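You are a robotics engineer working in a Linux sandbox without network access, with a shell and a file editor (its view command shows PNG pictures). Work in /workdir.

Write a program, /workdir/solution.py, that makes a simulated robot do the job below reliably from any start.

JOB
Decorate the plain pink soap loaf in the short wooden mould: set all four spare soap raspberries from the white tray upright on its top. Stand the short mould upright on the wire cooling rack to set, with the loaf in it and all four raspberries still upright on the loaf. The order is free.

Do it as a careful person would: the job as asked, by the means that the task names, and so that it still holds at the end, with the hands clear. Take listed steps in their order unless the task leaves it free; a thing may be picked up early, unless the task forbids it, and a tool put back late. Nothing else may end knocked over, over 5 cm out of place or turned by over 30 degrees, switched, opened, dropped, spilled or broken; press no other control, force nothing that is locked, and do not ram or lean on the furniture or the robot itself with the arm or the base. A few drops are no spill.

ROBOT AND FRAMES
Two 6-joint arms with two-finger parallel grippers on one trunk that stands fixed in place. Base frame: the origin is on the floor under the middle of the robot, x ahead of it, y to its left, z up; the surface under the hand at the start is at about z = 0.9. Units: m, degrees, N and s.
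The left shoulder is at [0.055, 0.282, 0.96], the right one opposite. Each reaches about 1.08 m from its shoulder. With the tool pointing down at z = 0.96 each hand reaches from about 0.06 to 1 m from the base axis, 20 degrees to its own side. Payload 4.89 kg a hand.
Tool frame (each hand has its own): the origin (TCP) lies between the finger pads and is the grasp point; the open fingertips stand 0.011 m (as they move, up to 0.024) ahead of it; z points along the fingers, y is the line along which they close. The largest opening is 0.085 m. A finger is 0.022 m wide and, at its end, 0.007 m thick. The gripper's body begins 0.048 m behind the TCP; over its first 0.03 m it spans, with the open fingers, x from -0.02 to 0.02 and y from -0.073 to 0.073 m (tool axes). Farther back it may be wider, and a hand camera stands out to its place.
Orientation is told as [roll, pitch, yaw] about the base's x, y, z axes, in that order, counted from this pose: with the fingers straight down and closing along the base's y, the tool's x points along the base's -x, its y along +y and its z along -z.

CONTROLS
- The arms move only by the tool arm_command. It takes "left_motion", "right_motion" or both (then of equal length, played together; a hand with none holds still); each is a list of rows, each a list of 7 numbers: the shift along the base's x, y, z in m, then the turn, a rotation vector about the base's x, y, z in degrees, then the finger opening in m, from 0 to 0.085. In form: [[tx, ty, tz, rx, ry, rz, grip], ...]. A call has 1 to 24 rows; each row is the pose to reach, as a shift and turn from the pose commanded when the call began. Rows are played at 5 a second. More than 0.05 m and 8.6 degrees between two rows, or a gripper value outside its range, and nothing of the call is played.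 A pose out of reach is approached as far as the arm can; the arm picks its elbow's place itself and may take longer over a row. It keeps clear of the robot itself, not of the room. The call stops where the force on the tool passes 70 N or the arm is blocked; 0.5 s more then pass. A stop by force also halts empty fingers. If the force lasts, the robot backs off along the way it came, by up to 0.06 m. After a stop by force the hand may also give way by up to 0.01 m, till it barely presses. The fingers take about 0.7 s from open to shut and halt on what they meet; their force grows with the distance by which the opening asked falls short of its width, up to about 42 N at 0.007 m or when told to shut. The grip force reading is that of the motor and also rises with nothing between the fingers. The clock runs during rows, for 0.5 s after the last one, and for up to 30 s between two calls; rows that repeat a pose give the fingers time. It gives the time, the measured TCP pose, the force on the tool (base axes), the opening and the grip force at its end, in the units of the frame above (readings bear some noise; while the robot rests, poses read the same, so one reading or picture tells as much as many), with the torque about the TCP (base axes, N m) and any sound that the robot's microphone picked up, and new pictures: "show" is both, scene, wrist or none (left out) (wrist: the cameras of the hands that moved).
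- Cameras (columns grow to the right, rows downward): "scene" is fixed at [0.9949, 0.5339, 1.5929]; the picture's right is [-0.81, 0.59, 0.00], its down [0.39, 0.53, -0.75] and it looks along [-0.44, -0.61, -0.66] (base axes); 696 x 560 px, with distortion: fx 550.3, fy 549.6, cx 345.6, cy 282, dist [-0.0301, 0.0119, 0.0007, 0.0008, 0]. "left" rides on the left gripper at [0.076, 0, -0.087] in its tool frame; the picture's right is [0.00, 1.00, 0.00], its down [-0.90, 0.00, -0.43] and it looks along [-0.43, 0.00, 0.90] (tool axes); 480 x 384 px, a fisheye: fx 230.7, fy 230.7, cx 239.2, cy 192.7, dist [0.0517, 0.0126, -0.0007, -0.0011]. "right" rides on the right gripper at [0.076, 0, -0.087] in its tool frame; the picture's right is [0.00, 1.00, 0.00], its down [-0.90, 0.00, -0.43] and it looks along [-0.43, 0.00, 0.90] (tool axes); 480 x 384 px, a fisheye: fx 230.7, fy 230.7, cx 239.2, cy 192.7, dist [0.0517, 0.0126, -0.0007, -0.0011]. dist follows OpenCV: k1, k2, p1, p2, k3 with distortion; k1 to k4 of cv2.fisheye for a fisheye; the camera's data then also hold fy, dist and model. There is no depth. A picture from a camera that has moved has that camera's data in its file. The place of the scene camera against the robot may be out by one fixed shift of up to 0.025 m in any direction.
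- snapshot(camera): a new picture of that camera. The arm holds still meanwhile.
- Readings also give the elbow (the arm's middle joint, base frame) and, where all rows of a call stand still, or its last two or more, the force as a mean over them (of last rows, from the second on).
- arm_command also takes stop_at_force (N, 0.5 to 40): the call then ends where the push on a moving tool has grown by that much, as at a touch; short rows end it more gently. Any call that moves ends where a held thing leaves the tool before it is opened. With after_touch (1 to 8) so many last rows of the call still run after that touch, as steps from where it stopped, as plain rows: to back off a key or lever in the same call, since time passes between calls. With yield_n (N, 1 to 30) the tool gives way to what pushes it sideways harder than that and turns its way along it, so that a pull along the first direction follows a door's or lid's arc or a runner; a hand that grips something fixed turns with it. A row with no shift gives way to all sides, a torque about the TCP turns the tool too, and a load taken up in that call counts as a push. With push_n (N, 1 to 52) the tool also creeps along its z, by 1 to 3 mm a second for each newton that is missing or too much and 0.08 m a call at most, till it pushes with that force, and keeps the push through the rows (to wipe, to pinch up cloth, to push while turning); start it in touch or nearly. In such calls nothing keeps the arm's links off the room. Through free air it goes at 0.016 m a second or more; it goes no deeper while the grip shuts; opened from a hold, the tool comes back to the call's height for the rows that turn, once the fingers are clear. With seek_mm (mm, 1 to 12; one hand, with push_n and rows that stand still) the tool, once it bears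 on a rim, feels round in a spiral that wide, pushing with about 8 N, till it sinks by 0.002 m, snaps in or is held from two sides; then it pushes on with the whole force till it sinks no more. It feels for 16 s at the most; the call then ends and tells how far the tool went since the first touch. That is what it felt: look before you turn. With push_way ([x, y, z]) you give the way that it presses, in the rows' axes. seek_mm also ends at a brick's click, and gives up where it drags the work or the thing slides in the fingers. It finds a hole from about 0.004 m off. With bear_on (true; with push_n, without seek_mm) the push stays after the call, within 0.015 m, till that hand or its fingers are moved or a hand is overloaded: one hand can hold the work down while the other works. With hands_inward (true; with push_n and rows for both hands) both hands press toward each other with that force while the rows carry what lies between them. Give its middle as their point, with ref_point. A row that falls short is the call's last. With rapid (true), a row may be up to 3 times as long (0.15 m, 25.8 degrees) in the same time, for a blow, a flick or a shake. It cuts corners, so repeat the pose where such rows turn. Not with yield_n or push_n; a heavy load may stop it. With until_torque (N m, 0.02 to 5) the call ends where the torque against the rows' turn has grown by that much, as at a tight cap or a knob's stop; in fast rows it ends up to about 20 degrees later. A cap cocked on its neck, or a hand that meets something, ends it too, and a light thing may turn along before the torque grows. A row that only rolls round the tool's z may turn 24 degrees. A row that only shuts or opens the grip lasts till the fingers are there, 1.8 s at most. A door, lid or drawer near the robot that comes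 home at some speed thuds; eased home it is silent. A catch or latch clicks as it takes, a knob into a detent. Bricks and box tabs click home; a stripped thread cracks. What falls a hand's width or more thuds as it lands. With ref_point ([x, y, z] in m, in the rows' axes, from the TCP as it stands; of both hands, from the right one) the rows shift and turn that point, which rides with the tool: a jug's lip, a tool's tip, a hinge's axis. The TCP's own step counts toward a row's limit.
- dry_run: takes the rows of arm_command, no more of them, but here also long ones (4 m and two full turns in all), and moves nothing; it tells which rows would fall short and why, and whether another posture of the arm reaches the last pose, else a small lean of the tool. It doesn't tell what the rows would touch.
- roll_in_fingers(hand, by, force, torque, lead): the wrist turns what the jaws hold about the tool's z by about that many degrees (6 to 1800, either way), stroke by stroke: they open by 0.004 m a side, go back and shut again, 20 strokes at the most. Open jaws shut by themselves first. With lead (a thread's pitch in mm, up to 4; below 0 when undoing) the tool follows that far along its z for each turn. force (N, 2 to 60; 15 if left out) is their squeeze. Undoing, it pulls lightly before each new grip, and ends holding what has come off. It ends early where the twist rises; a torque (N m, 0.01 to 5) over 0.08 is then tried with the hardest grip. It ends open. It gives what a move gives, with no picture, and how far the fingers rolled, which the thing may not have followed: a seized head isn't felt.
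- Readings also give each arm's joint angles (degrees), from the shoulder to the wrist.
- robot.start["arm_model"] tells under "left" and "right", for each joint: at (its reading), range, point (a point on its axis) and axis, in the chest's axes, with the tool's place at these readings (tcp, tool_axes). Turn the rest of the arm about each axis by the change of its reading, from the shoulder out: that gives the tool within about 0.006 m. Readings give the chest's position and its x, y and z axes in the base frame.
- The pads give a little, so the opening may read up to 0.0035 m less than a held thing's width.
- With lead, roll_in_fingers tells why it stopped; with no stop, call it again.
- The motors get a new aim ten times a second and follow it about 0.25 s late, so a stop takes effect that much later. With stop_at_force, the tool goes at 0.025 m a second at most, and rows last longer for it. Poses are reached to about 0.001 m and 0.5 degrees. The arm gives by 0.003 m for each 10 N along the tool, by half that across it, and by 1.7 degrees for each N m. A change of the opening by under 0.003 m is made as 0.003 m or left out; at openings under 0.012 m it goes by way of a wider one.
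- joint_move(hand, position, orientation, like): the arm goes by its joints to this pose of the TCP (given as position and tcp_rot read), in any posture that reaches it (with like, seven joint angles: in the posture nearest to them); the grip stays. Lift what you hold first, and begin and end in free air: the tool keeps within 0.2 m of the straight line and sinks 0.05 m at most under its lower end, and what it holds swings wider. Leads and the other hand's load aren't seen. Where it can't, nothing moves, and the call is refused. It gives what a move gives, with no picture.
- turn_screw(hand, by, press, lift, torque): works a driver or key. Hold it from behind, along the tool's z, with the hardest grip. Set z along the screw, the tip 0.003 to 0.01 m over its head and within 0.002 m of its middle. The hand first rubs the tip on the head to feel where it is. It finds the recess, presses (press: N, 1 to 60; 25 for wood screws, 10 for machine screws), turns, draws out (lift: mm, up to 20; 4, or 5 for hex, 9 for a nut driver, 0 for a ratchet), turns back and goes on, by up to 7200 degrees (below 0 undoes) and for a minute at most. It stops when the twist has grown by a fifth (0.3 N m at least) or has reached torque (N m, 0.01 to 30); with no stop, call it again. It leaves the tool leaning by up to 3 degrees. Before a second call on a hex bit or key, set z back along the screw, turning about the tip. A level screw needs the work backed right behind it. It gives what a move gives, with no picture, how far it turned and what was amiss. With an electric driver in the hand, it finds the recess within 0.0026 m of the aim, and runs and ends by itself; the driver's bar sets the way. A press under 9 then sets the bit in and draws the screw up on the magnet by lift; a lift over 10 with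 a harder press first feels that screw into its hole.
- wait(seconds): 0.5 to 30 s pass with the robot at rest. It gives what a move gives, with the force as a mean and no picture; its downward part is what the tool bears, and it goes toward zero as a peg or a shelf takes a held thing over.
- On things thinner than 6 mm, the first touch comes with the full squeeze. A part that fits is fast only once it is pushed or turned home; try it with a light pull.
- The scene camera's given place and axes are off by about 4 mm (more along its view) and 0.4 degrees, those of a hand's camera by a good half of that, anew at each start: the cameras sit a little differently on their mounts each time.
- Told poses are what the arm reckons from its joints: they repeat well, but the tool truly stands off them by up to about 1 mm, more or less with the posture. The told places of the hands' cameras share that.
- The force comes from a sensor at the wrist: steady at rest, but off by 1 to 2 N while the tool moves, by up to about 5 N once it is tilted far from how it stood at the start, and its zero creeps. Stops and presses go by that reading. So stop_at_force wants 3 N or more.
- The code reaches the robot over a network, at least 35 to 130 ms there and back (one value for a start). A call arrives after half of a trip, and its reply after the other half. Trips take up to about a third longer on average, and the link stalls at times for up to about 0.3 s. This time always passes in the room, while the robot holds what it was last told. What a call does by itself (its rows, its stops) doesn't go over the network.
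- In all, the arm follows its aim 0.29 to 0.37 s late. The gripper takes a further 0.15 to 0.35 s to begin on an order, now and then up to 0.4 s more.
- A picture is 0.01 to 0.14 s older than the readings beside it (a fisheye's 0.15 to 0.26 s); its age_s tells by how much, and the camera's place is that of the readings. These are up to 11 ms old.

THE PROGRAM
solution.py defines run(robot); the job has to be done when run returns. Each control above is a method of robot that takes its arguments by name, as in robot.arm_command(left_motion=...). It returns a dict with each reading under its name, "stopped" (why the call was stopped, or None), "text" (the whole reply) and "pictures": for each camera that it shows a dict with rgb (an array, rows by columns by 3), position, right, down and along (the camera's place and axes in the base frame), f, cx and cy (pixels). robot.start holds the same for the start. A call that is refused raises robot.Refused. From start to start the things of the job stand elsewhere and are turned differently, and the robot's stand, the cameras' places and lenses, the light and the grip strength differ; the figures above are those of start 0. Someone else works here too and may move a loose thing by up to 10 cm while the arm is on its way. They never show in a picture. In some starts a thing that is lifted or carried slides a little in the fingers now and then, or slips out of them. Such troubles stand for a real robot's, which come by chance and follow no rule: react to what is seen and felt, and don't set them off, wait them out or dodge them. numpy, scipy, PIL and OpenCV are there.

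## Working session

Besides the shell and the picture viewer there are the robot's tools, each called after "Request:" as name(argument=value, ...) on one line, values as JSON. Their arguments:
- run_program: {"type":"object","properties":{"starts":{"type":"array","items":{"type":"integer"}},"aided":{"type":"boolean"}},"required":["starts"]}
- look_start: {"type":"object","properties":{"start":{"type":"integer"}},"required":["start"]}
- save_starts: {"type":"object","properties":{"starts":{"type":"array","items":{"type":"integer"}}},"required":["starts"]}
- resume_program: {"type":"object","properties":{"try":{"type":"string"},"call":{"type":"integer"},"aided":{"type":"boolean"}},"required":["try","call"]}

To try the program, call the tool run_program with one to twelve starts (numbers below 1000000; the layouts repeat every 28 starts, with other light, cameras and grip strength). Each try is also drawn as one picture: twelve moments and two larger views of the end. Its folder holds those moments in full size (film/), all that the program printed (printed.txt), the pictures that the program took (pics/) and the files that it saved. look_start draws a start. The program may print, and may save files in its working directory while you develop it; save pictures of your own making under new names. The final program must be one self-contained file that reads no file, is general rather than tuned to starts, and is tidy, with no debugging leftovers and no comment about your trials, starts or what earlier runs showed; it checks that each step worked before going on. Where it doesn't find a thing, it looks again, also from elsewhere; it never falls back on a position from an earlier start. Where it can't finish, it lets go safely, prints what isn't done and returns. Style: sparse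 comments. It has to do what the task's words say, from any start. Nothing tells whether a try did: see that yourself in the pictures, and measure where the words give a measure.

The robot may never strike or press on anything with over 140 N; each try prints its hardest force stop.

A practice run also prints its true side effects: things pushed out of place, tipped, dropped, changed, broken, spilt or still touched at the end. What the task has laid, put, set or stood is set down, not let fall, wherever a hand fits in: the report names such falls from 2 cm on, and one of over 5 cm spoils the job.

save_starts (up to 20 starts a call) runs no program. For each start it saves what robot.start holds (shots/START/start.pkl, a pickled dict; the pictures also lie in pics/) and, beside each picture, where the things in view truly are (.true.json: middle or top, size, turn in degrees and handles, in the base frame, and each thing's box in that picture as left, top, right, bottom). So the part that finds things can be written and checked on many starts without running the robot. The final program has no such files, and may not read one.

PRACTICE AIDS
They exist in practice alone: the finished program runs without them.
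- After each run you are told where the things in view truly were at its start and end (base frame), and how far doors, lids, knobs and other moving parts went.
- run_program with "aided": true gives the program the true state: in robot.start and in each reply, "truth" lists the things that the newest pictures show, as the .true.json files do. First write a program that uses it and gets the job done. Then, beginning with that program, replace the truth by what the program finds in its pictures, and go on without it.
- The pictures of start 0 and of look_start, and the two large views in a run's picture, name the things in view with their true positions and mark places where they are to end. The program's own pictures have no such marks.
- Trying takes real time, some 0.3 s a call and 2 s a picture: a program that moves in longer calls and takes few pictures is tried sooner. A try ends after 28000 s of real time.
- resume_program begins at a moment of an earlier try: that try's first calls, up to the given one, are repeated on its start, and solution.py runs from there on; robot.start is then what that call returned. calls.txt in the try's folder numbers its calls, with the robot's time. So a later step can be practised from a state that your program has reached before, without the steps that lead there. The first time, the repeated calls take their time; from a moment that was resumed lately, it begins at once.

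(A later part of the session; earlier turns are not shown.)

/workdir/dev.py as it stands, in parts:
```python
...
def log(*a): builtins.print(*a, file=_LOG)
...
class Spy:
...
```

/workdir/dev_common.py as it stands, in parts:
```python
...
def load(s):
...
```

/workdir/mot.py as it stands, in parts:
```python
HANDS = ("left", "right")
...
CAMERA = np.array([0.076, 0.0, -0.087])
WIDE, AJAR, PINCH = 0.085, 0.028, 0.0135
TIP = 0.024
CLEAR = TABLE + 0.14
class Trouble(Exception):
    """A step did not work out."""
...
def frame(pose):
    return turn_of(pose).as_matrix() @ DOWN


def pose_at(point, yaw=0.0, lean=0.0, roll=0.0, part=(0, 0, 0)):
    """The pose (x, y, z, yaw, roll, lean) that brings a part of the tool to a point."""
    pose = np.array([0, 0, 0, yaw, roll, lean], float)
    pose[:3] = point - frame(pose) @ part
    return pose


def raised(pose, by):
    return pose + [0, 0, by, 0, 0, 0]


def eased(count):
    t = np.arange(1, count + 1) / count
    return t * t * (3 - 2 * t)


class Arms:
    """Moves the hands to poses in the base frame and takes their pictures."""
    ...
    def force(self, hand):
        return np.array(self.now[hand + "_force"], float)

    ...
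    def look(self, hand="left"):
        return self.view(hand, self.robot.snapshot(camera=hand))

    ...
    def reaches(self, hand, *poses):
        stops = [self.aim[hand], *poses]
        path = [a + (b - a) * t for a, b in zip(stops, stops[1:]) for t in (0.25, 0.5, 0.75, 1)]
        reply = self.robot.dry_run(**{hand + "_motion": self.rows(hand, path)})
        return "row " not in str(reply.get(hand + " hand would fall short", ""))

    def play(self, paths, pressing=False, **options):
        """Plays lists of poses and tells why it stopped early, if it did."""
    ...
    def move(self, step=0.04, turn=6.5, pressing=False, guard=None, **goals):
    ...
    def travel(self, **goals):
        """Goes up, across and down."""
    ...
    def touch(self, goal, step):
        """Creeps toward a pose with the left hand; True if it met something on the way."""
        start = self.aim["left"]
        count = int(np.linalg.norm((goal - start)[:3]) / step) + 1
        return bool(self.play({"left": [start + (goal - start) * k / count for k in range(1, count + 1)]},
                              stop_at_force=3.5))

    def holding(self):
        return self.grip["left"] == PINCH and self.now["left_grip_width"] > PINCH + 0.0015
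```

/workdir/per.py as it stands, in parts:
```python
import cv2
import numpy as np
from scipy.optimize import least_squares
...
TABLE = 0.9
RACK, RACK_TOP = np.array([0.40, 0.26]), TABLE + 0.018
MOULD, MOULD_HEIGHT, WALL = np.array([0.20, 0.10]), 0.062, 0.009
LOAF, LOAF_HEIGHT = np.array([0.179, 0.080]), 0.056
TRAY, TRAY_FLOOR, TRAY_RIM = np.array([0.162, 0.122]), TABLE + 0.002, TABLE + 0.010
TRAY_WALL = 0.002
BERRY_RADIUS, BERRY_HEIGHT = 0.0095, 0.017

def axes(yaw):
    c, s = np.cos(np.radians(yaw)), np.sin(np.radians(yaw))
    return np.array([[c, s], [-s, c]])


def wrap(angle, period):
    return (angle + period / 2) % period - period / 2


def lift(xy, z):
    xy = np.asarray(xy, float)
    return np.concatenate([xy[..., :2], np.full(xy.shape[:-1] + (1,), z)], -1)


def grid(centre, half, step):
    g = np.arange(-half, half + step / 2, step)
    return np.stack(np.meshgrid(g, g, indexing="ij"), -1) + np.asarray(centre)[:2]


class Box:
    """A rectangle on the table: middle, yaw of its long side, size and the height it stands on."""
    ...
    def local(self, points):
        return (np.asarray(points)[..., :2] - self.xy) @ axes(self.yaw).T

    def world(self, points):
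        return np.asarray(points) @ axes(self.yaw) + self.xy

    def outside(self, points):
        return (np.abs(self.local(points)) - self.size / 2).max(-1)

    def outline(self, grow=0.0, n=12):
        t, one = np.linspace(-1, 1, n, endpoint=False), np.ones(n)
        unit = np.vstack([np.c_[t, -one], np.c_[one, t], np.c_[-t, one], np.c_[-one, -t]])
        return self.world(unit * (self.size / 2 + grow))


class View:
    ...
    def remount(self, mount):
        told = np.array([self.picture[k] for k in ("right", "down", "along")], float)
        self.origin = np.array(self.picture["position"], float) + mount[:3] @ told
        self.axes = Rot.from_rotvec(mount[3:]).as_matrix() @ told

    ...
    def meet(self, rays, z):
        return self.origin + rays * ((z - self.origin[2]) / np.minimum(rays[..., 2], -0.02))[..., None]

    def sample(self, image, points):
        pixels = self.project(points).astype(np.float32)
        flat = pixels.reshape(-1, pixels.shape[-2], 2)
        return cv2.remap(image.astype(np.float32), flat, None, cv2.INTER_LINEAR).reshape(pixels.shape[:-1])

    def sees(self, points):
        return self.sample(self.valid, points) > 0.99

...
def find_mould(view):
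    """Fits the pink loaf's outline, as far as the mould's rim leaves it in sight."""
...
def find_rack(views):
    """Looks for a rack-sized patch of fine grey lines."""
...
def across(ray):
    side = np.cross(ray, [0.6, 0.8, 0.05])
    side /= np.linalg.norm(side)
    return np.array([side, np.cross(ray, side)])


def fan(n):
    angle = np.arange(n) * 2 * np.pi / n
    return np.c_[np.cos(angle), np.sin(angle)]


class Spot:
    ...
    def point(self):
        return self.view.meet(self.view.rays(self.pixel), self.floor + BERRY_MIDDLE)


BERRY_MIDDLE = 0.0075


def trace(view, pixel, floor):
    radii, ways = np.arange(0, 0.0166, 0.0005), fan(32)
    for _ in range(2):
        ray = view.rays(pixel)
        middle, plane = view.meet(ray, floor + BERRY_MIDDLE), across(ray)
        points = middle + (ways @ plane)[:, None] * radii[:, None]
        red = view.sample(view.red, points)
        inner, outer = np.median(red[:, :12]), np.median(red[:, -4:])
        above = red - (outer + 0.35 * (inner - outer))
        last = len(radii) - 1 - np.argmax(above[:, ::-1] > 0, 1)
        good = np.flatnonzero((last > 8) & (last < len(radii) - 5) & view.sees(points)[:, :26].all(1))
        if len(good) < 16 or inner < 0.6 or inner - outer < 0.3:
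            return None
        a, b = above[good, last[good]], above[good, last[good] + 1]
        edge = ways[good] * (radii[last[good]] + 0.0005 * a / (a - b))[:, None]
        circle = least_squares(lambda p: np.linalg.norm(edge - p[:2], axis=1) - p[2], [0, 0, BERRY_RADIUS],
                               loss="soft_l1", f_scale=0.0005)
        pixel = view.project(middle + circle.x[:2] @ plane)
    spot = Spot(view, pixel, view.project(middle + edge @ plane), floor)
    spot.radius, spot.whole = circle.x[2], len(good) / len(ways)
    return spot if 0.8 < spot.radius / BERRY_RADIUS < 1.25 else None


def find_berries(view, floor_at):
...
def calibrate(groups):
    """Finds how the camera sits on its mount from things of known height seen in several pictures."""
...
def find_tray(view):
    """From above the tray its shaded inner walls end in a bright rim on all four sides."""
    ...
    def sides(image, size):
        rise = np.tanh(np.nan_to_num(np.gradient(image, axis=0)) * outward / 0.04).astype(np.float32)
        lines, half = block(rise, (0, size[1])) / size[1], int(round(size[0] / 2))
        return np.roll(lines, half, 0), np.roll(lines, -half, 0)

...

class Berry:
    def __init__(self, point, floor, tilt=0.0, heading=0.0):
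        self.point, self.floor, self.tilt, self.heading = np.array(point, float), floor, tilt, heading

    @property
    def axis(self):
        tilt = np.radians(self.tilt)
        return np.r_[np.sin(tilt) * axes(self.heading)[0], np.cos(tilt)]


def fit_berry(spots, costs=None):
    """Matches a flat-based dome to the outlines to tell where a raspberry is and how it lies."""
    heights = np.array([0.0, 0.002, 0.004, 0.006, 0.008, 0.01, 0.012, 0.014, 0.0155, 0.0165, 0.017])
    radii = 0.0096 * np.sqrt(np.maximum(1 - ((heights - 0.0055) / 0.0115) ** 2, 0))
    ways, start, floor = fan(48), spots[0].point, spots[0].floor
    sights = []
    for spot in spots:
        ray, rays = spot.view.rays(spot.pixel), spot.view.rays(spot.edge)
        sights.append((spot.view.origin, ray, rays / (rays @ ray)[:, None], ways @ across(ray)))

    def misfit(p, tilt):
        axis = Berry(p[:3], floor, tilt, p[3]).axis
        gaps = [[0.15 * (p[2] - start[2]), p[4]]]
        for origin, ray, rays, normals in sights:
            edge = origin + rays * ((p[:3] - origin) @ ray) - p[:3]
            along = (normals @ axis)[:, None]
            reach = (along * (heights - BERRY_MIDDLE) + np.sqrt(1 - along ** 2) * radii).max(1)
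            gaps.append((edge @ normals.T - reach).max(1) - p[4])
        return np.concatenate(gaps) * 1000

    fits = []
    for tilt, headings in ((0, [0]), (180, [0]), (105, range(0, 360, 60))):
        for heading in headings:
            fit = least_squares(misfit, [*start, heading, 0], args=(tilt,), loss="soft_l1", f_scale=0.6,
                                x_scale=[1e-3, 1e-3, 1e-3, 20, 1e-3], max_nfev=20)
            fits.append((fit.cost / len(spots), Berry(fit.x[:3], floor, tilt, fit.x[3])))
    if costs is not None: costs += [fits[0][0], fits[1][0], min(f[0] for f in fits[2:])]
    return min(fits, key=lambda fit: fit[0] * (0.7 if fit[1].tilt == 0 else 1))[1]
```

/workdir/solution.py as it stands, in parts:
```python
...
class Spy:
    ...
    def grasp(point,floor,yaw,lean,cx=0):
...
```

```bash
cd /workdir && python - <<'E'
s=open('per.py').read()
s=s[:s.index('class Berry:')]
s=s.replace("\n\nBERRY_MIDDLE = 0.0075\n","").replace("BERRY_MIDDLE","BERRY_WAIST")
s=s.replace("BERRY_RADIUS, BERRY_HEIGHT = 0.0095, 0.017","""BERRY_RADIUS, BERRY_WAIST, BERRY_MIDDLE = 0.0095, 0.0055, 0.0085
BERRY_SHAPE = np.array([[0.3, 2, 5, 8, 11, 14, 16, 16.7], [8.3, 9.4, 9.6, 9.1, 8, 5.9, 3, 0]]) / 1000
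UPRIGHT, ON_SIDE, ON_SHOULDER, ON_TIP = 0, 105, 133, 180""")
s+='''class Berry:
    """A raspberry's middle, the height it rests on, its tilt and where its tip points."""

    def __init__(self, xy, floor, tilt=UPRIGHT, heading=0.0):
        self.point, self.floor, self.tilt, self.heading = lift(xy, floor + BERRY_MIDDLE), floor, tilt, heading
        self.xy = self.point[:2]
        self.axis = np.r_[np.sin(np.radians(tilt)) * axes(heading)[0], np.cos(np.radians(tilt))]


def fit_berry(spots, costs=None):
    """Matches the raspberry's shape, in each way that it can rest, to its outlines."""
    heights, radii = BERRY_SHAPE
    ways, start, floor = fan(48), spots[0].point, spots[0].floor
    sights = []
    for spot in spots:
        ray, rays = spot.view.rays(spot.pixel), spot.view.rays(spot.edge)
        sights.append((spot.view.origin, ray, rays / (rays @ ray)[:, None], ways @ across(ray)))

    def misfit(p, tilt):
        berry = Berry(p[:2], floor + p[2], tilt, p[3])
        gaps = [[1.5 * p[2]]]
        for origin, ray, rays, normals in sights:
            edge = origin + rays * ((berry.point - origin) @ ray) - berry.point
            along = (normals @ berry.axis)[:, None]
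            reach = (along * (heights - BERRY_MIDDLE) + np.sqrt(1 - along ** 2) * radii).max(1)
            gap = (edge @ normals.T - reach).max(1)
            gaps.append(gap - 0.7 * gap.mean())
        return np.concatenate(gaps) * 1000

    fits = []
    for tilt in (UPRIGHT, ON_SIDE, ON_SHOULDER, ON_TIP) if len(spots) > 1 else (UPRIGHT, ON_SIDE):
        for heading in range(0, 360, 90) if tilt % 180 else [0]:
            fit = least_squares(misfit, [*start[:2], 0, heading], args=(tilt,), loss="soft_l1", f_scale=0.6,
                                x_scale=[1e-3, 1e-3, 1e-3, 20], max_nfev=15, ftol=1e-3)
            fits.append((fit.cost / len(spots), Berry(fit.x[:2], floor, tilt, fit.x[3] * bool(tilt % 180))))
    if costs is not None: costs += [min([f[0] for f in fits if f[1].tilt == t] or [99]) for t in (0, 105, 133, 180)]
    return min(fits, key=lambda fit: fit[0] * (0.75 if fit[1].tilt == UPRIGHT else 1))[1]


def mould_is_there(view, mould):
    rim = lift(mould.outline(-WALL / 2), mould.z + MOULD_HEIGHT)
    loaf = lift(mould.outline(-0.025), mould.z + LOAF_HEIGHT)
    wood = view.sample(view.yellow, rim)[view.sees(rim)] > 0.25
    pink = view.sample(view.red - view.yellow, loaf)[view.sees(loaf)] > 0.07
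    return min(len(wood), len(pink)) > 8 and wood.mean() > 0.7 and pink.mean() > 0.9


def bare_table(view, cells):
    """For each cell, how far the plain table top extends around it."""
    points = lift(cells, TABLE)
    light = cv2.GaussianBlur(view.light, (0, 0), 1.2)
    lines = cv2.morphologyEx(light, cv2.MORPH_GRADIENT, np.ones((3, 3)))
    plain = (lines < 0.07) & (np.abs(view.red) + np.abs(view.yellow) < 0.2) & (light > np.percentile(light, 75) - 0.6)
    free = np.pad((view.sample(plain, points) > 0.9) & view.sees(points), 1).astype(np.uint8)
    return cv2.distanceTransform(free, cv2.DIST_L2, 5)[1:-1, 1:-1] * (cells[1, 0, 0] - cells[0, 0, 0])
'''
open('per.py','w').write(s)
E
cat > job.py <<'E'


SIDES = {"left": 1, "right": -1}
LOOKOUTS = [((0.72, 0.17), (0.45, -0.17)), ((0.62, 0.35), (0.5, -0.4)), ((0.68, 0.0), (0.35, -0.3))]
SEARCH = [(0.5, 0.05), (0.4, -0.15), (0.35, 0.15), (0.65, 0.2), (0.62, -0.08), (0.45, 0.35), (0.4, -0.3)]
RIGHT_REST = pose_at([0.38, -0.62, 1.25], yaw=-60, lean=15)
LEFT_REST = pose_at([0.45, 0.3, 1.2])
EYE = CLEAR - CAMERA[2]
SQUEEZE = 24.0


def camera_over(xy, z, yaw=0.0):
    return pose_at(lift(xy, z), yaw, part=CAMERA)


def beside(mould, hand, gap, back=0.0, rise=0.0):
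    """The pose in which both open fingertips of a hand stand a gap away from a long side of the mould."""
    side = SIDES[hand]
    xy = mould.world([-back, side * (MOULD[1] / 2 + 0.0156 + gap)])
    return pose_at(lift(xy, mould.z + 0.043 + rise), mould.yaw + 90 * side, lean=45, roll=-10 * side * (back > 0))


def finger_points(width):
    pads = [(x, s * y, z) for x in np.linspace(-0.011, 0.011, 5) for y in (width / 2, width / 2 + 0.008)
            for z in (TIP, TIP - 0.006, TIP - 0.014) for s in (-1, 1)]
    links = [(x, y, z) for x in (-0.02, 0.02) for y in np.linspace(-0.06, 0.06, 7) for z in (-0.022, -0.045)]
    housing = [(x, y, -0.075) for x in (-0.05, 0.1) for y in (-0.03, 0.03)]
    return np.array(pads + links + housing)


def tips_down(pose, floor):
    """Slides a pose along the fingers till their lowest corner is at the given height."""
    tool = frame(pose)
    lowest = pose[2] + tool[2, 2] * TIP - 0.011 * abs(tool[2, 0])
    return pose + np.r_[tool[:, 2] * (floor - lowest) / tool[2, 2], 0, 0, 0]


class Job:
    def __init__(self, robot):
        self.arms = Arms(robot)
        self.rack = find_rack([self.arms.view("right", robot.start)])
        self.mould = self.tray = self.load = None
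        self.surveyed = self.calibrated = False
        self.placed, self.lost = 0, []

    # Finding things

    def survey(self):
        arms, rack, mould = self.arms, None, None
        for left, right in LOOKOUTS:
            guess = rack or self.rack
            right = camera_over(guess.xy, TABLE + 0.44, wrap(guess.yaw - 55, 180) - 35) if guess else pose_at([*right, 1.28])
            arms.travel(left=pose_at([*left, 1.2], lean=-20), right=right)
            views = [arms.look(hand) for hand in HANDS]
            self.rack = rack = find_rack(views[1:]) or rack or find_rack(views)
            mould = max(filter(None, [*map(find_mould, views), mould]), key=lambda m: m.seen, default=None)
            if rack and mould and rack.seen > 0.7:
                break
        if not (rack and mould):
            raise Trouble(f"the {'short mould' if rack else 'cooling rack'} is not in sight")
        self.note_mould(mould)
        self.surveyed = True

    def note_mould(self, mould):
        mould.z = RACK_TOP if self.rack.outside(mould.xy) < 0 else TABLE
        self.mould = mould

    def mould_on_rack(self):
        return bool(self.mould and self.rack) and self.rack.outside(self.mould.outline()).max() < -0.013

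    def floor_at(self, view, ray):
        for box, floor in ((self.mould, self.mould.z + LOAF_HEIGHT), (self.tray, TRAY_FLOOR), (self.rack, RACK_TOP)):
            if box and box.outside(view.meet(ray, floor + BERRY_WAIST)) < 0:
                return floor
        return TABLE

    def examine(self, top, floor, wanted, thorough):
        """The raspberries in a view from above; if thorough, they are also seen from two sides."""
        groups = [[spot] for spot in find_berries(top, self.floor_at) if wanted(spot)]
        if not (groups and thorough):
            return [fit_berry(group) for group in groups]
        middle = np.mean([group[0].point[:2] for group in groups], 0)
        for heading in (45, 135):
            pose = camera_over(middle + 0.9 * (EYE - floor) * axes(heading)[0], EYE, heading - 90)
            if not self.arms.reaches("left", pose):
                continue
            self.arms.travel(left=pose)
            spots = find_berries(self.arms.look(), lambda view, ray: floor)
            for group in groups:
                group += nearest(spots, group[0].point, 0.014)
        if not self.calibrated and not self.lost:
            self.arms.mount["left"], self.calibrated = calibrate(groups), True
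            top.remount(self.arms.mount["left"])
        self.confirmed = [len(group) > 1 for group in groups]
        return [fit_berry(group) for group in groups]

    def read_loaf(self):
        for height in (EYE, EYE + 0.15, EYE, EYE):
            self.arms.travel(left=camera_over(self.mould.xy, height, self.mould.yaw + 90), right=RIGHT_REST)
            view = self.arms.look()
            mould = find_mould(view)
            if mould:
                shift = np.linalg.norm(mould.xy - self.mould.xy)
                self.surveyed &= bool(shift < 0.015)
                self.note_mould(mould)
                if shift < 0.015 and height == EYE:
                    break
        else:
            self.surveyed = False
            raise Trouble("the mould is not where it was")
        loaf = mould.z + LOAF_HEIGHT

        def on_loaf(spot):
            return spot.floor == loaf

        berries = self.examine(view, loaf, on_loaf, False)
        if len(berries) >= 4 or any(berry.tilt != UPRIGHT for berry in berries):
            berries = self.examine(view, loaf, on_loaf, True)
        return berries

    def read_tray(self):
        guesses = [self.tray] if self.tray else []
        for guess in itertools.chain(guesses, self.tray_guesses()):
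            self.arms.travel(left=camera_over(guess.xy, EYE, wrap(guess.yaw + 45, 180) + 45))
            view = self.arms.look()
            tray = find_tray(view)
            if tray:
                self.tray = tray
                berries = self.examine(view, TRAY_FLOOR, lambda spot: spot.floor == TRAY_FLOOR,
                                       bool(self.lost) or not self.calibrated)
                self.tray = find_tray(view) or tray
                return berries
        return []

    def loose_spots(self, places):
        """Looks over places from high up and gives what could be raspberries off the loaf."""
        for xy in places:
            pose = camera_over(xy, EYE + 0.08, 45)
            if self.arms.reaches("left", pose):
                self.arms.travel(left=pose)
                view = self.arms.look()
                spots = [spot for spot in find_berries(view, self.floor_at) if spot.floor <= RACK_TOP and spot.alone]
                yield sorted(spots, key=lambda spot: np.linalg.norm(spot.point[:2] - xy))

    def tray_guesses(self):
        for spots in self.loose_spots([(0.62, 0.12), *SEARCH]):
            points = np.array([spot.point[:2] for spot in spots]).reshape(-1, 2)
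            if len(points):
                near = np.linalg.norm(points[:, None] - points, axis=-1) < 0.17
                group = points[near[near.sum(1).argmax()]]
                yield Box((group.min(0) + group.max(0)) / 2, 0, TRAY)

    def find_stray(self):
        for spots in self.loose_spots(self.lost[::-1][:3] + SEARCH):
            for spot in spots[:3]:
                pose = camera_over(spot.point, EYE, 45)
                if self.arms.reaches("left", pose):
                    self.arms.travel(left=pose)
                    berries = self.examine(self.arms.look(), spot.floor, lambda other: other.floor <= RACK_TOP
                                           and np.linalg.norm((other.point - spot.point)[:2]) < 0.05, True)
                    if berries and all(self.confirmed):
                        return berries
        return []

    # The mould: too wide for one gripper, so it is carried between both hands

    def come_beside(self, hands, back):
        """Brings the hands down next to the mould and checks on the way that it is still there."""
        arms = self.arms
        for hand in hands:
            arms.grip[hand] = WIDE
        arms.travel(**{hand: beside(self.mould, hand, 0.03, back, 0.11) for hand in hands})
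        for rise in (0.045, 0.0, None):
            mould = find_mould(arms.look())
            if not mould or np.linalg.norm(mould.xy - self.mould.xy) > 0.015 or abs(mould.yaw - self.mould.yaw) > 5:
                raise Trouble("the mould has moved")
            self.note_mould(mould)
            if rise is not None:
                arms.move(guard=10, **{hand: beside(mould, hand, 0.03, back, rise) for hand in hands})

    def leave_mould(self, hands):
        arms = self.arms
        self.load = None
        arms.move(step=0.015, **{hand: arms.aim[hand] + np.r_[0.035 * axes(arms.aim[hand][3])[0], 0, 0, 0, 0] for hand in hands})
        arms.move(**{hand: raised(arms.aim[hand], 0.11) for hand in hands})

    def plan_hold(self):
        """How far the mould has to be slid toward the right hand, and where along it both can hold it."""
        for slide, back in sorted(itertools.product((0, 0.05, 0.1, 0.15, 0.2), (0.012, 0.03)), key=lambda c: c[0] + 4 * c[1]):
            mould = Box(self.mould.world([0, -slide]), self.mould.yaw, MOULD, self.mould.z)
            if all(self.arms.reaches(hand, beside(mould, hand, 0.03, back, 0.11), beside(mould, hand, -0.02, back) + [0.008, 0, 0, 0, 0, 0],
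                                     beside(mould, hand, -0.02, back, 0.045) + [0.008, 0, 0, 0, 0, 0]) for hand in ("right", "left")):
                return slide, back
        raise Trouble("the mould is out of reach")

    def strain(self):
        """The squeeze on the mould and the weight that the hands bear."""
        left, right = (self.arms.force(hand) - self.load[hand] for hand in HANDS)
        return (left - right)[:2] @ axes(self.arms.aim["left"][3])[0] / 2, -(left + right)[2]

    def move_mould(self):
        arms = self.arms
        self.surveyed = False
        slide, back = self.plan_hold()
        if slide:
            self.come_beside(["left"], 0)
            arms.move(step=0.012, guard=20, left=beside(self.mould, "left", -slide - 0.002))
            self.leave_mould(["left"])
            self.mould.xy = self.mould.world([0, -slide])
        self.come_beside(HANDS, back)
        start, gap = self.mould, -0.004
        self.load = {hand: arms.force(hand) for hand in HANDS}
        while True:
            arms.move(step=0.008, pressing=True, **{hand: beside(start, hand, gap, back) for hand in HANDS})
            missing = SQUEEZE - self.strain()[0]
            if missing < 3:
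                break
            gap -= min(missing / 2500, 0.005)
            if gap < -0.025:
                raise Trouble("the hands did not meet the mould")

        high = RACK_TOP + 0.027
        yaw = start.yaw + wrap(self.rack.yaw - start.yaw, 90)
        corner = [0.75 * self.rack.xy[0] + 0.25 * start.xy[0], start.xy[1]]
        stops = np.array([[*start.xy, start.yaw, start.z], [*start.xy, start.yaw, high], [*corner, start.yaw, high],
                          [*self.rack.xy, yaw, high], [*self.rack.xy, yaw, RACK_TOP + 0.007]])
        for a, b in zip(stops, stops[1:]):
            count = int(max(np.linalg.norm((b - a)[[0, 1, 3]]) / 0.012, abs(b - a)[2] / 1.5)) + 4
            boxes = [Box(s[:2], s[2], MOULD, s[3]) for s in a + (b - a) * eased(count)[:, None]]
            stopped = arms.play({hand: [beside(box, hand, gap, back) for box in boxes + boxes[-1:]] for hand in HANDS}, True)
            squeeze, weight = self.strain()
            if stopped or squeeze < 10 or weight < 4:
                raise Trouble("the hold on the mould is not sound")
        self.set_mould_down()

    def set_mould_down(self):
        arms = self.arms
        while self.strain()[1] > 1.5 and arms.aim["left"][2] > TABLE + 0.036:
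            arms.move(pressing=True, **{hand: raised(arms.aim[hand], -0.003) for hand in HANDS})
        self.leave_mould(HANDS)

    # The raspberries

    def room(self, points, berry, others):
        """The horizontal distance from each point to the nearest thing that stands as high as it."""
        mould, tray = self.mould, self.tray
        walls = mould.outside(points)
        things = [(mould.z + MOULD_HEIGHT, -walls - WALL if berry.floor > RACK_TOP else walls)]
        if tray:
            walls = tray.outside(points)
            things.append((TRAY_RIM, -walls if berry.floor == TRAY_FLOOR else walls - TRAY_WALL))
        if berry.floor == TABLE:
            things.append((RACK_TOP, self.rack.outside(points) - 0.004))
        things += [(other.floor + 0.019, np.linalg.norm(points[..., :2] - other.xy, axis=-1) - 0.01)
                   for other in others if other is not berry]
        return np.min([np.where(points[..., 2] < top + 0.0015, gap, 1.0) for top, gap in things], 0)

    def grasps(self, berry, others):
        """Poses with the pads on the raspberry's widest ring, best first, each with the room it leaves."""
        if berry.tilt == UPRIGHT:
            turns = [(wrap((self.tray or self.rack).yaw + yaw, 180), 0) for yaw in range(0, 180, 15)]
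        else:
            headings = range(0, 360, 30) if berry.tilt == ON_TIP else berry.heading + np.array([0, -12, 12])
            turns = [(wrap(heading + flip + 40, 360) - 40, lean) for heading in headings for flip, lean in ((180, -25), (180, 0), (0, 0))]
        ring, fingers, found = berry.point - 0.006 * berry.axis, finger_points(AJAR), []
        for (yaw, lean), x, y in itertools.product(turns, (0, -0.002, 0.002, -0.004, 0.004, -0.006, 0.006), (0, -0.0025, 0.0025)):
            if lean and x:
                continue
            pose = tips_down(pose_at(ring, yaw, lean, part=(x - 0.002 * bool(lean), y, TIP)), berry.floor)
            room = self.room(pose[:3] + fingers @ frame(pose).T, berry, others).min()
            skew = abs(wrap(yaw - berry.heading, 180)) if berry.tilt % 180 else 0
            merit = min(room, 0.005) - 0.3 * abs(x) - 0.5 * abs(y) - 1e-4 * skew - 2e-6 * abs(yaw - 30) + 0.003 * bool(lean)
            found.append((room < 0.0015, -merit, room, pose))
        return [(room, pose) for *_, room, pose in sorted(found, key=lambda grasp: grasp[:2])]

    def hover(self, berry, pose, width):
        """Comes over a raspberry and corrects the pose by a last look."""
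        arms = self.arms
        arms.grip["left"] = width
        above = raised(pose, 0.04 - (pose[2] - tips_down(pose, berry.floor)[2]))
        arms.travel(left=above)
        spots = nearest(find_berries(arms.look(), lambda view, ray: berry.floor), berry.point, 0.006 if berry.tilt else 0.004)
        if spots and berry.tilt == UPRIGHT:
            return pose + np.r_[spots[0].point[:2] - berry.xy, 0, 0, 0, 0]
        if not spots and not pose[5]:
            raise Trouble("the raspberry has moved")
        return pose

    def come_down(self, pose, beyond):
        """Lowers the left hand till it touches, and gives the height of that over the pose."""
        for _ in range(2):
            touched = (self.arms.aim["left"][2] > pose[2] + 0.007 and self.arms.touch(raised(pose, 0.005), 0.003)
                       or self.arms.touch(raised(pose, -beyond), 0.0005))
            height = self.arms.aim["left"][2] - pose[2]
            if not touched or height < 0.002:
                break
        return height

    def nudge(self, berry, others):
        """Slides a hemmed-in raspberry into the open, between loose fingertips that stay above the rim."""
        cage, plans = 0.022, []
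        for heading, length in itertools.product(range(0, 360, 15), (0.012, 0.02, 0.03)):
            steps = np.linspace(0, length, 5)[:, None] * np.r_[axes(heading)[0], 0]
            pose = tips_down(pose_at(berry.point, wrap(heading + 90, 180)), berry.floor + 0.01)
            fingers = self.room(pose[:3] + finger_points(cage) @ frame(pose).T + steps[:, None], berry, others).min()
            track = self.room(lift(berry.point + steps, berry.floor), berry, others)
            if fingers > 0.001 and track.min() > min(track[0], BERRY_RADIUS) - 0.0005:
                plans.append((min(track[-1], 0.03) - 0.1 * length, pose, steps[-1] * (1 + 0.003 / length)))
        if not plans:
            return False
        _, pose, shift = max(plans, key=lambda plan: plan[0])
        pose = self.hover(berry, pose, cage)
        if self.arms.touch(pose, 0.002) or self.arms.touch(pose + np.r_[shift, 0, 0, 0], 0.002):
            raise Trouble("the fingers met something beside the raspberry")
        self.arms.move(step=0.01, left=raised(self.arms.aim["left"], 0.025))
        return True

    def pick(self, berry, pose):
        """Takes a raspberry and gives its middle in the tool's axes."""
        arms = self.arms
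        pose = self.hover(berry, pose, AJAR)
        height = self.come_down(pose, 0.002)
        if height > 0.004:
            raise Trouble("the fingers met something beside the raspberry")
        arms.move(left=raised(pose, max(height + 0.0008, 0)))
        arms.fingers(PINCH)
        held = (berry.point - arms.aim["left"][:3]) @ frame(arms.aim["left"]) * [1, 0, 1]
        if not arms.holding():
            raise Trouble("the fingers missed the raspberry")
        arms.move(step=0.012, left=raised(arms.aim["left"], 0.03))
        return held

    def carry(self, pose):
        """Carries a raspberry low to a place just over the pose, rising only where the mould is near."""
        arms = self.arms
        start, goal = arms.aim["left"], raised(pose, 0.03)
        line = start + (goal - start) * np.linspace(0, 1, 30)[:, None]
        near = np.flatnonzero(self.mould.outside(line) < 0.075)
        low, high = RACK_TOP + TIP + 0.028, self.mould.z + LOAF_HEIGHT + TIP + 0.03
        legs = [(line[0], low), (line[-1], low)]
        if len(near):
            first, last = line[near[0]], line[near[-1]]
            legs = [(line[0], low), (first, low)] * bool(near[0]) + [(first, high), (last, high)]
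            legs += [(last, low), (line[-1], low)] * bool(near[-1] < len(line) - 1)
        for stop in [np.r_[point[:2], z, point[3:]] for point, z in legs] + [goal]:
            if not arms.holding():
                raise Trouble("the raspberry slipped out")
            if np.abs(stop - arms.aim["left"]).max() > 0.003:
                arms.move(step=0.025, left=stop)

    def put(self, pose):
        if self.come_down(pose, 0.005) > 0.01:
            raise Trouble("the raspberry met something on the way down")
        self.let_go()

    def let_go(self):
        self.arms.fingers(AJAR + 0.002)
        self.arms.move(step=0.012, left=raised(self.arms.aim["left"], 0.03))

    def place(self, held, present):
        for _ in range(3):
            mould, plans = self.mould, []
            slots = [(x, 0) for x in (-0.057, 0.057, -0.019, 0.019)]
            for slot in slots + list(itertools.product(np.arange(-0.06, 0.061, 0.01), (0, -0.013, 0.013))):
                berry = Berry(mould.world(slot), mould.z + LOAF_HEIGHT)
                pose = pose_at(berry.point, mould.yaw, part=held)
                points = np.vstack([pose[:3] + finger_points(AJAR) @ frame(pose).T, berry.point + lift(0.01 * fan(12), 0)])
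                plans.append((min(self.room(points, berry, present).min(), 0.008), pose))
            pose = max(plans, key=lambda plan: plan[0])[1]
            self.carry(pose)
            if mould_is_there(self.arms.look(), mould):
                return self.put(pose)
            present = self.read_loaf()
        raise Trouble("the mould keeps moving")

    def free_place(self):
        """A bare piece of the table, on the left hand's side, where the hand can lean over."""
        for xy in ((0.45, 0.22), (0.55, 0.35), (0.7, 0.2)):
            self.arms.travel(left=camera_over(xy, EYE + 0.12, 45))
            cells = grid(xy, 0.25, 0.005)
            free = (bare_table(self.arms.look(), cells) > 0.06) & (cells[..., 1] > self.mould.xy[1] + 0.2)
            for box in filter(None, (self.rack, self.tray)):
                free &= box.outside(cells) > 0.06
            if free.any():
                return cells[free][np.linalg.norm(cells[free] - xy, axis=1).argmin()]
        raise Trouble("there is no free place to set the raspberry upright")

    def turn_up(self, berry, pose):
        """Turns a tipped raspberry toward upright as far as one grasp allows and sets it on the table."""
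        xy = self.free_place()
        yaw, lean = pose[3], pose[5]
        forward = berry.tilt == ON_TIP or abs(wrap(yaw - berry.heading, 360)) > 90
        turns = [berry.tilt - rest for rest in (30, ON_SIDE, ON_SHOULDER)]
        turn = max([t for t in turns if forward and 0 <= t <= 50 - lean], default=0)
        held = self.pick(berry, pose)
        goal = pose_at(lift(xy, TABLE + 0.0095), 90 if forward else -90, lean + turn, part=held)
        goal[2] = max(goal[2], TABLE - TIP * frame(goal)[2, 2] + 0.011 * abs(frame(goal)[2, 0]))
        self.carry(np.r_[goal[:5], 0] + [0, 0, 0.015, 0, 0, 0])
        self.arms.move(step=0.02, turn=5, left=raised(goal, 0.025))
        self.lost.append(xy)
        self.put(goal)

    def sits_well(self, berry):
        return berry.tilt == UPRIGHT and (np.abs(self.mould.local(berry.xy)) < [0.075, 0.029]).all()

    def step(self):
        """Does the next thing that is needed; True once the job is seen to be done."""
        if not self.surveyed:
            self.survey()
        if not self.mould_on_rack():
            self.move_mould()
            return False
        present = self.read_loaf()
        if not self.surveyed:
            return False
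        self.placed = sum(map(self.sits_well, present))
        if self.placed >= 4:
            return True
        berries = [berry for berry in present if not self.sits_well(berry)] or self.read_tray() or self.find_stray()
        if not berries:
            raise Trouble("a raspberry is not in sight")
        others = berries + present
        options = [(berry, self.grasps(berry, others)) for berry in berries]
        options.sort(key=lambda option: (option[1][0][0] < 0.0015, option[0].tilt, -option[1][0][0]))
        berry, grasps = options[0]
        if grasps[0][0] < 0.0015 and any(self.nudge(other, others) for other, _ in options):
            return False
        pose = next((pose for _, pose in grasps[:40] if self.arms.reaches("left", raised(pose, 0.12), pose)), None)
        if pose is None:
            raise Trouble("a raspberry is out of reach")
        if berry.tilt == UPRIGHT:
            self.place(self.pick(berry, pose), [other for other in present if other is not berry])
        else:
            self.turn_up(berry, pose)
        return False

    def recover(self):
        """Sets down whatever is held and lifts the hands clear."""
        arms = self.arms
        if self.load:
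            self.set_mould_down()
        elif arms.grip["left"] == PINCH:
            self.lost.append(arms.aim["left"][:2])
            if arms.holding():
                arms.touch(raised(arms.aim["left"], TABLE + TIP - 0.004 - arms.aim["left"][2]), 0.002)
            self.let_go()
        arms.travel(**{hand: raised(pose, max(CLEAR - pose[2], 0)) for hand, pose in arms.aim.items()})


def nearest(spots, point, within):
    spots = sorted(spots, key=lambda spot: np.linalg.norm((spot.point - point)[:2]))
    return [spot for spot in spots[:1] if np.linalg.norm((spot.point - point)[:2]) < within]


def run(robot):
    job, done, troubles = Job(robot), False, 0
    for _ in range(45):
        try:
            done = job.step()
        except (Trouble, robot.Refused) as trouble:
            print("Trouble:", trouble)
            troubles += 1
            with contextlib.suppress(Trouble, robot.Refused):
                job.recover()
        if done or troubles >= 14:
            break
    with contextlib.suppress(Trouble, robot.Refused):
        job.arms.travel(left=LEFT_REST, right=RIGHT_REST)
    if done:
        print("Done: the mould stands on the rack with four raspberries upright on the loaf.")
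    else:
        print(f"Not done: the mould is {'' if job.mould_on_rack() else 'not '}on the rack, "
              f"and {4 - job.placed} of the four raspberries are not upright on the loaf.")
E
python - <<'E'
s=open('/workdir/per.py').read()
s=s.replace("import cv2\n","import contextlib\nimport itertools\n\nimport cv2\n",1)
s=s.replace("    spot.radius, spot.whole = circle.x[2], len(good) / len(ways)\n    return spot if 0.8 < spot.radius","""    around = middle + lift(0.026 * ways, 0)
    spot.alone = (view.sample(np.abs(view.red) + np.abs(view.yellow), around) < 0.2).mean() > 0.4
    spot.radius = circle.x[2]
    return spot if 0.8 < spot.radius""")
open('/workdir/per.py','w').write(s)
E
cat >> dev.py <<'E'
real_run = run
def _wrap(name, show):
    f = globals()[name]
    def g(*a, **k):
        r = f(*a, **k); log('   ', name, show(r, a)); return r
    globals()[name] = g
_bx = lambda r, a: r and f"{r.xy} yaw {r.yaw:.1f} z {r.z:.4f} {getattr(r,'seen',getattr(r,'rating',0)):.2f}"
for _n in ('find_mould', 'find_rack', 'find_tray'): _wrap(_n, _bx)
_wrap('calibrate', lambda r, a: (r, [len(g) for g in a[0]])); _wrap('mould_is_there', lambda r, a: r)
_wrap('find_berries', lambda r, a: [(s.point.round(4).tolist(), round(s.radius*1000,1)) for s in r])
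_fb = fit_berry
def fit_berry(spots):
    c = []; b = _fb(spots, c); log('    fit', len(spots), b.point, b.tilt, round(b.heading), np.round(c, 2)); return b
def print(*a): log('PRINT', *a); builtins.print(*a)
def run(robot):
    real_run(Spy(robot))
E
cat > build.sh <<'E'
cd /workdir; cat per.py mot.py job.py dev.py $@ > solution.py; python -c "import solution"; rm -f log.txt
E
sh build.sh
```

```text
(no output)
```

Request:
run_program(starts=[0,21], aided=true)

```text
start 0: the program ran to its end; ended at 401 s after 198 calls; force stops 0; side effects: none; picture: runs/010_start0/film.png
truly, at the start (base frame, m): spare soap raspberry middle [0.617, 0.139, 0.91], turned 44.0 degrees; top of the plain soap loaf top [0.905, 0.18, 0.956], turned 4.0 degrees; spare soap raspberry middle [0.673, 0.178, 0.91], turned -120.0 degrees; spare soap raspberry middle [0.733, 0.17, 0.91], turned 156.0 degrees; spare soap raspberry middle [0.699, 0.091, 0.91], turned -77.0 degrees; short soap mould middle [0.905, 0.18, 0.931], turned 4.0 degrees; drying rack top [0.353, -0.288, 0.918], turned -97.0 degrees; cooling rack middle [0.353, -0.288, 0.909], turned -97.0 degrees; embed tray middle [0.685, 0.14, 0.905], turned -90.0 degrees; soap raspberry middle [0.718, -0.287, 0.984], turned -51.0 degrees; lifting ribbon middle [0.69, -0.226, 0.924], its own corners [[0.717, -0.271, 0.979], [0.75, -0.244, 0.979], [0.626, -0.171, 0.9], [0.608, -0.21, 0.9]], 74% lying open; soap raspberry middle [0.759, -0.249, 0.984], turned -51.0 degrees; soap raspberry middle [0.749, -0.297, 0.985], turned -51.0 degrees; soap raspberry middle [0.769, -0.276, 0.983], turned -51.0 degrees; leaf nozzle middle [0.669, -0.333, 0.91], turned 67.0 degrees; soap raspberry middle [0.756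, -0.334, 0.984], turned -51.0 degrees
truly, at the end (base frame, m): spare soap raspberry middle [0.359, -0.298, 0.983], turned 43.0 degrees; top of the plain soap loaf top [0.378, -0.299, 0.974], turned 0.0 degrees; spare soap raspberry middle [0.321, -0.299, 0.983], turned -140.0 degrees; spare soap raspberry middle [0.434, -0.297, 0.983], turned 113.0 degrees; spare soap raspberry middle [0.397, -0.298, 0.983], turned -160.0 degrees; short soap mould middle [0.379, -0.299, 0.949], turned 0.0 degrees; embed tray middle [0.689, 0.141, 0.905], turned -91.0 degrees; blue piping bag middle [0.612, -0.483, 0.914]; plain soap loaf middle [0.378, -0.299, 0.951], turned 0.0 degrees
truly, parts that move: alcohol spray trigger turns from 0 (shut) to 20 (open) degrees: -0 at the start, -0 to -0 on the way, -0 at the end; top left unit drawer slides from 0 (shut) to 475 (open) mm: 0 at the start, 0 to 0 on the way, 0 at the end
Trouble: the left hand fell short of its goal
Trouble: a move stopped: stopped in row 5 (right hand): the held thing left the tool; the commanded pose is now the measured one
Trouble: the raspberry has moved
Done: the mould stands on the rack with four raspberries upright on the loaf.

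start 21: the program ran to its end; ended at 358 s after 171 calls; force stops 0; side effects: none; picture: runs/010_start21/film.png
truly, at the start (base frame, m): spare soap raspberry middle [0.705, 0.097, 0.91], turned -160.0 degrees; top of the plain soap loaf top [0.902, 0.13, 0.956], turned 4.0 degrees; spare soap raspberry middle [0.615, 0.047, 0.91], turned 8.0 degrees; spare soap raspberry middle [0.664, 0.053, 0.91], turned -97.0 degrees; spare soap raspberry middle [0.744, 0.075, 0.91], turned 100.0 degrees; short soap mould middle [0.902, 0.13, 0.931], turned 4.0 degrees; drying rack top [0.362, -0.271, 0.918], turned -77.0 degrees; embed tray middle [0.682, 0.09, 0.905], turned -90.0 degrees; soap raspberry middle [0.718, -0.337, 0.984], turned -51.0 degrees; cooling rack middle [0.362, -0.271, 0.909], turned -77.0 degrees; lifting ribbon middle [0.69, -0.276, 0.924], its own corners [[0.717, -0.321, 0.979], [0.75, -0.294, 0.979], [0.626, -0.221, 0.9], [0.608, -0.26, 0.9]], 74% lying open; soap raspberry middle [0.759, -0.299, 0.984], turned -51.0 degrees; soap raspberry middle [0.749, -0.347, 0.985], turned -51.0 degrees; soap raspberry middle [0.769, -0.326, 0.983], turned -51.0 degrees; soap raspberry middle [0.756, -0.384, 0.984], turned -51.0 degrees; leaf nozzle middle [0.669, -0.383, 0.91], turned 67.0 degrees
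truly, at the end (base frame, m): spare soap raspberry middle [0.304, -0.289, 0.983], turned 173.0 degrees; top of the plain soap loaf top [0.36, -0.276, 0.974], turned 14.0 degrees; spare soap raspberry middle [0.378, -0.27, 0.983], turned -9.0 degrees; spare soap raspberry middle [0.414, -0.261, 0.983], turned -157.0 degrees; spare soap raspberry middle [0.341, -0.28, 0.983], turned 126.0 degrees; short soap mould middle [0.36, -0.276, 0.949], turned 14.0 degrees; drying rack top [0.362, -0.271, 0.918], turned -77.0 degrees; blue piping bag middle [0.612, -0.533, 0.914]; embed tray middle [0.682, 0.09, 0.905], turned -90.0 degrees
truly, parts that move: alcohol spray trigger turns from 0 (shut) to 20 (open) degrees: -0 at the start, -0 to -0 on the way, -0 at the end; top left unit drawer slides from 0 (shut) to 475 (open) mm: 0 at the start, 0 to 0 on the way, 0 at the end
Trouble: a move stopped: stopped in row 4 (right hand): the held thing left the tool; the commanded pose is now the measured one
solution.py:326: RuntimeWarning: invalid value encountered in sqrt
  reach = (along * (heights - BERRY_MIDDLE) + np.sqrt(1 - along ** 2) * radii).max(1)
Trouble: the raspberry has moved
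Done: the mould stands on the rack with four raspberries upright on the loaf.
```

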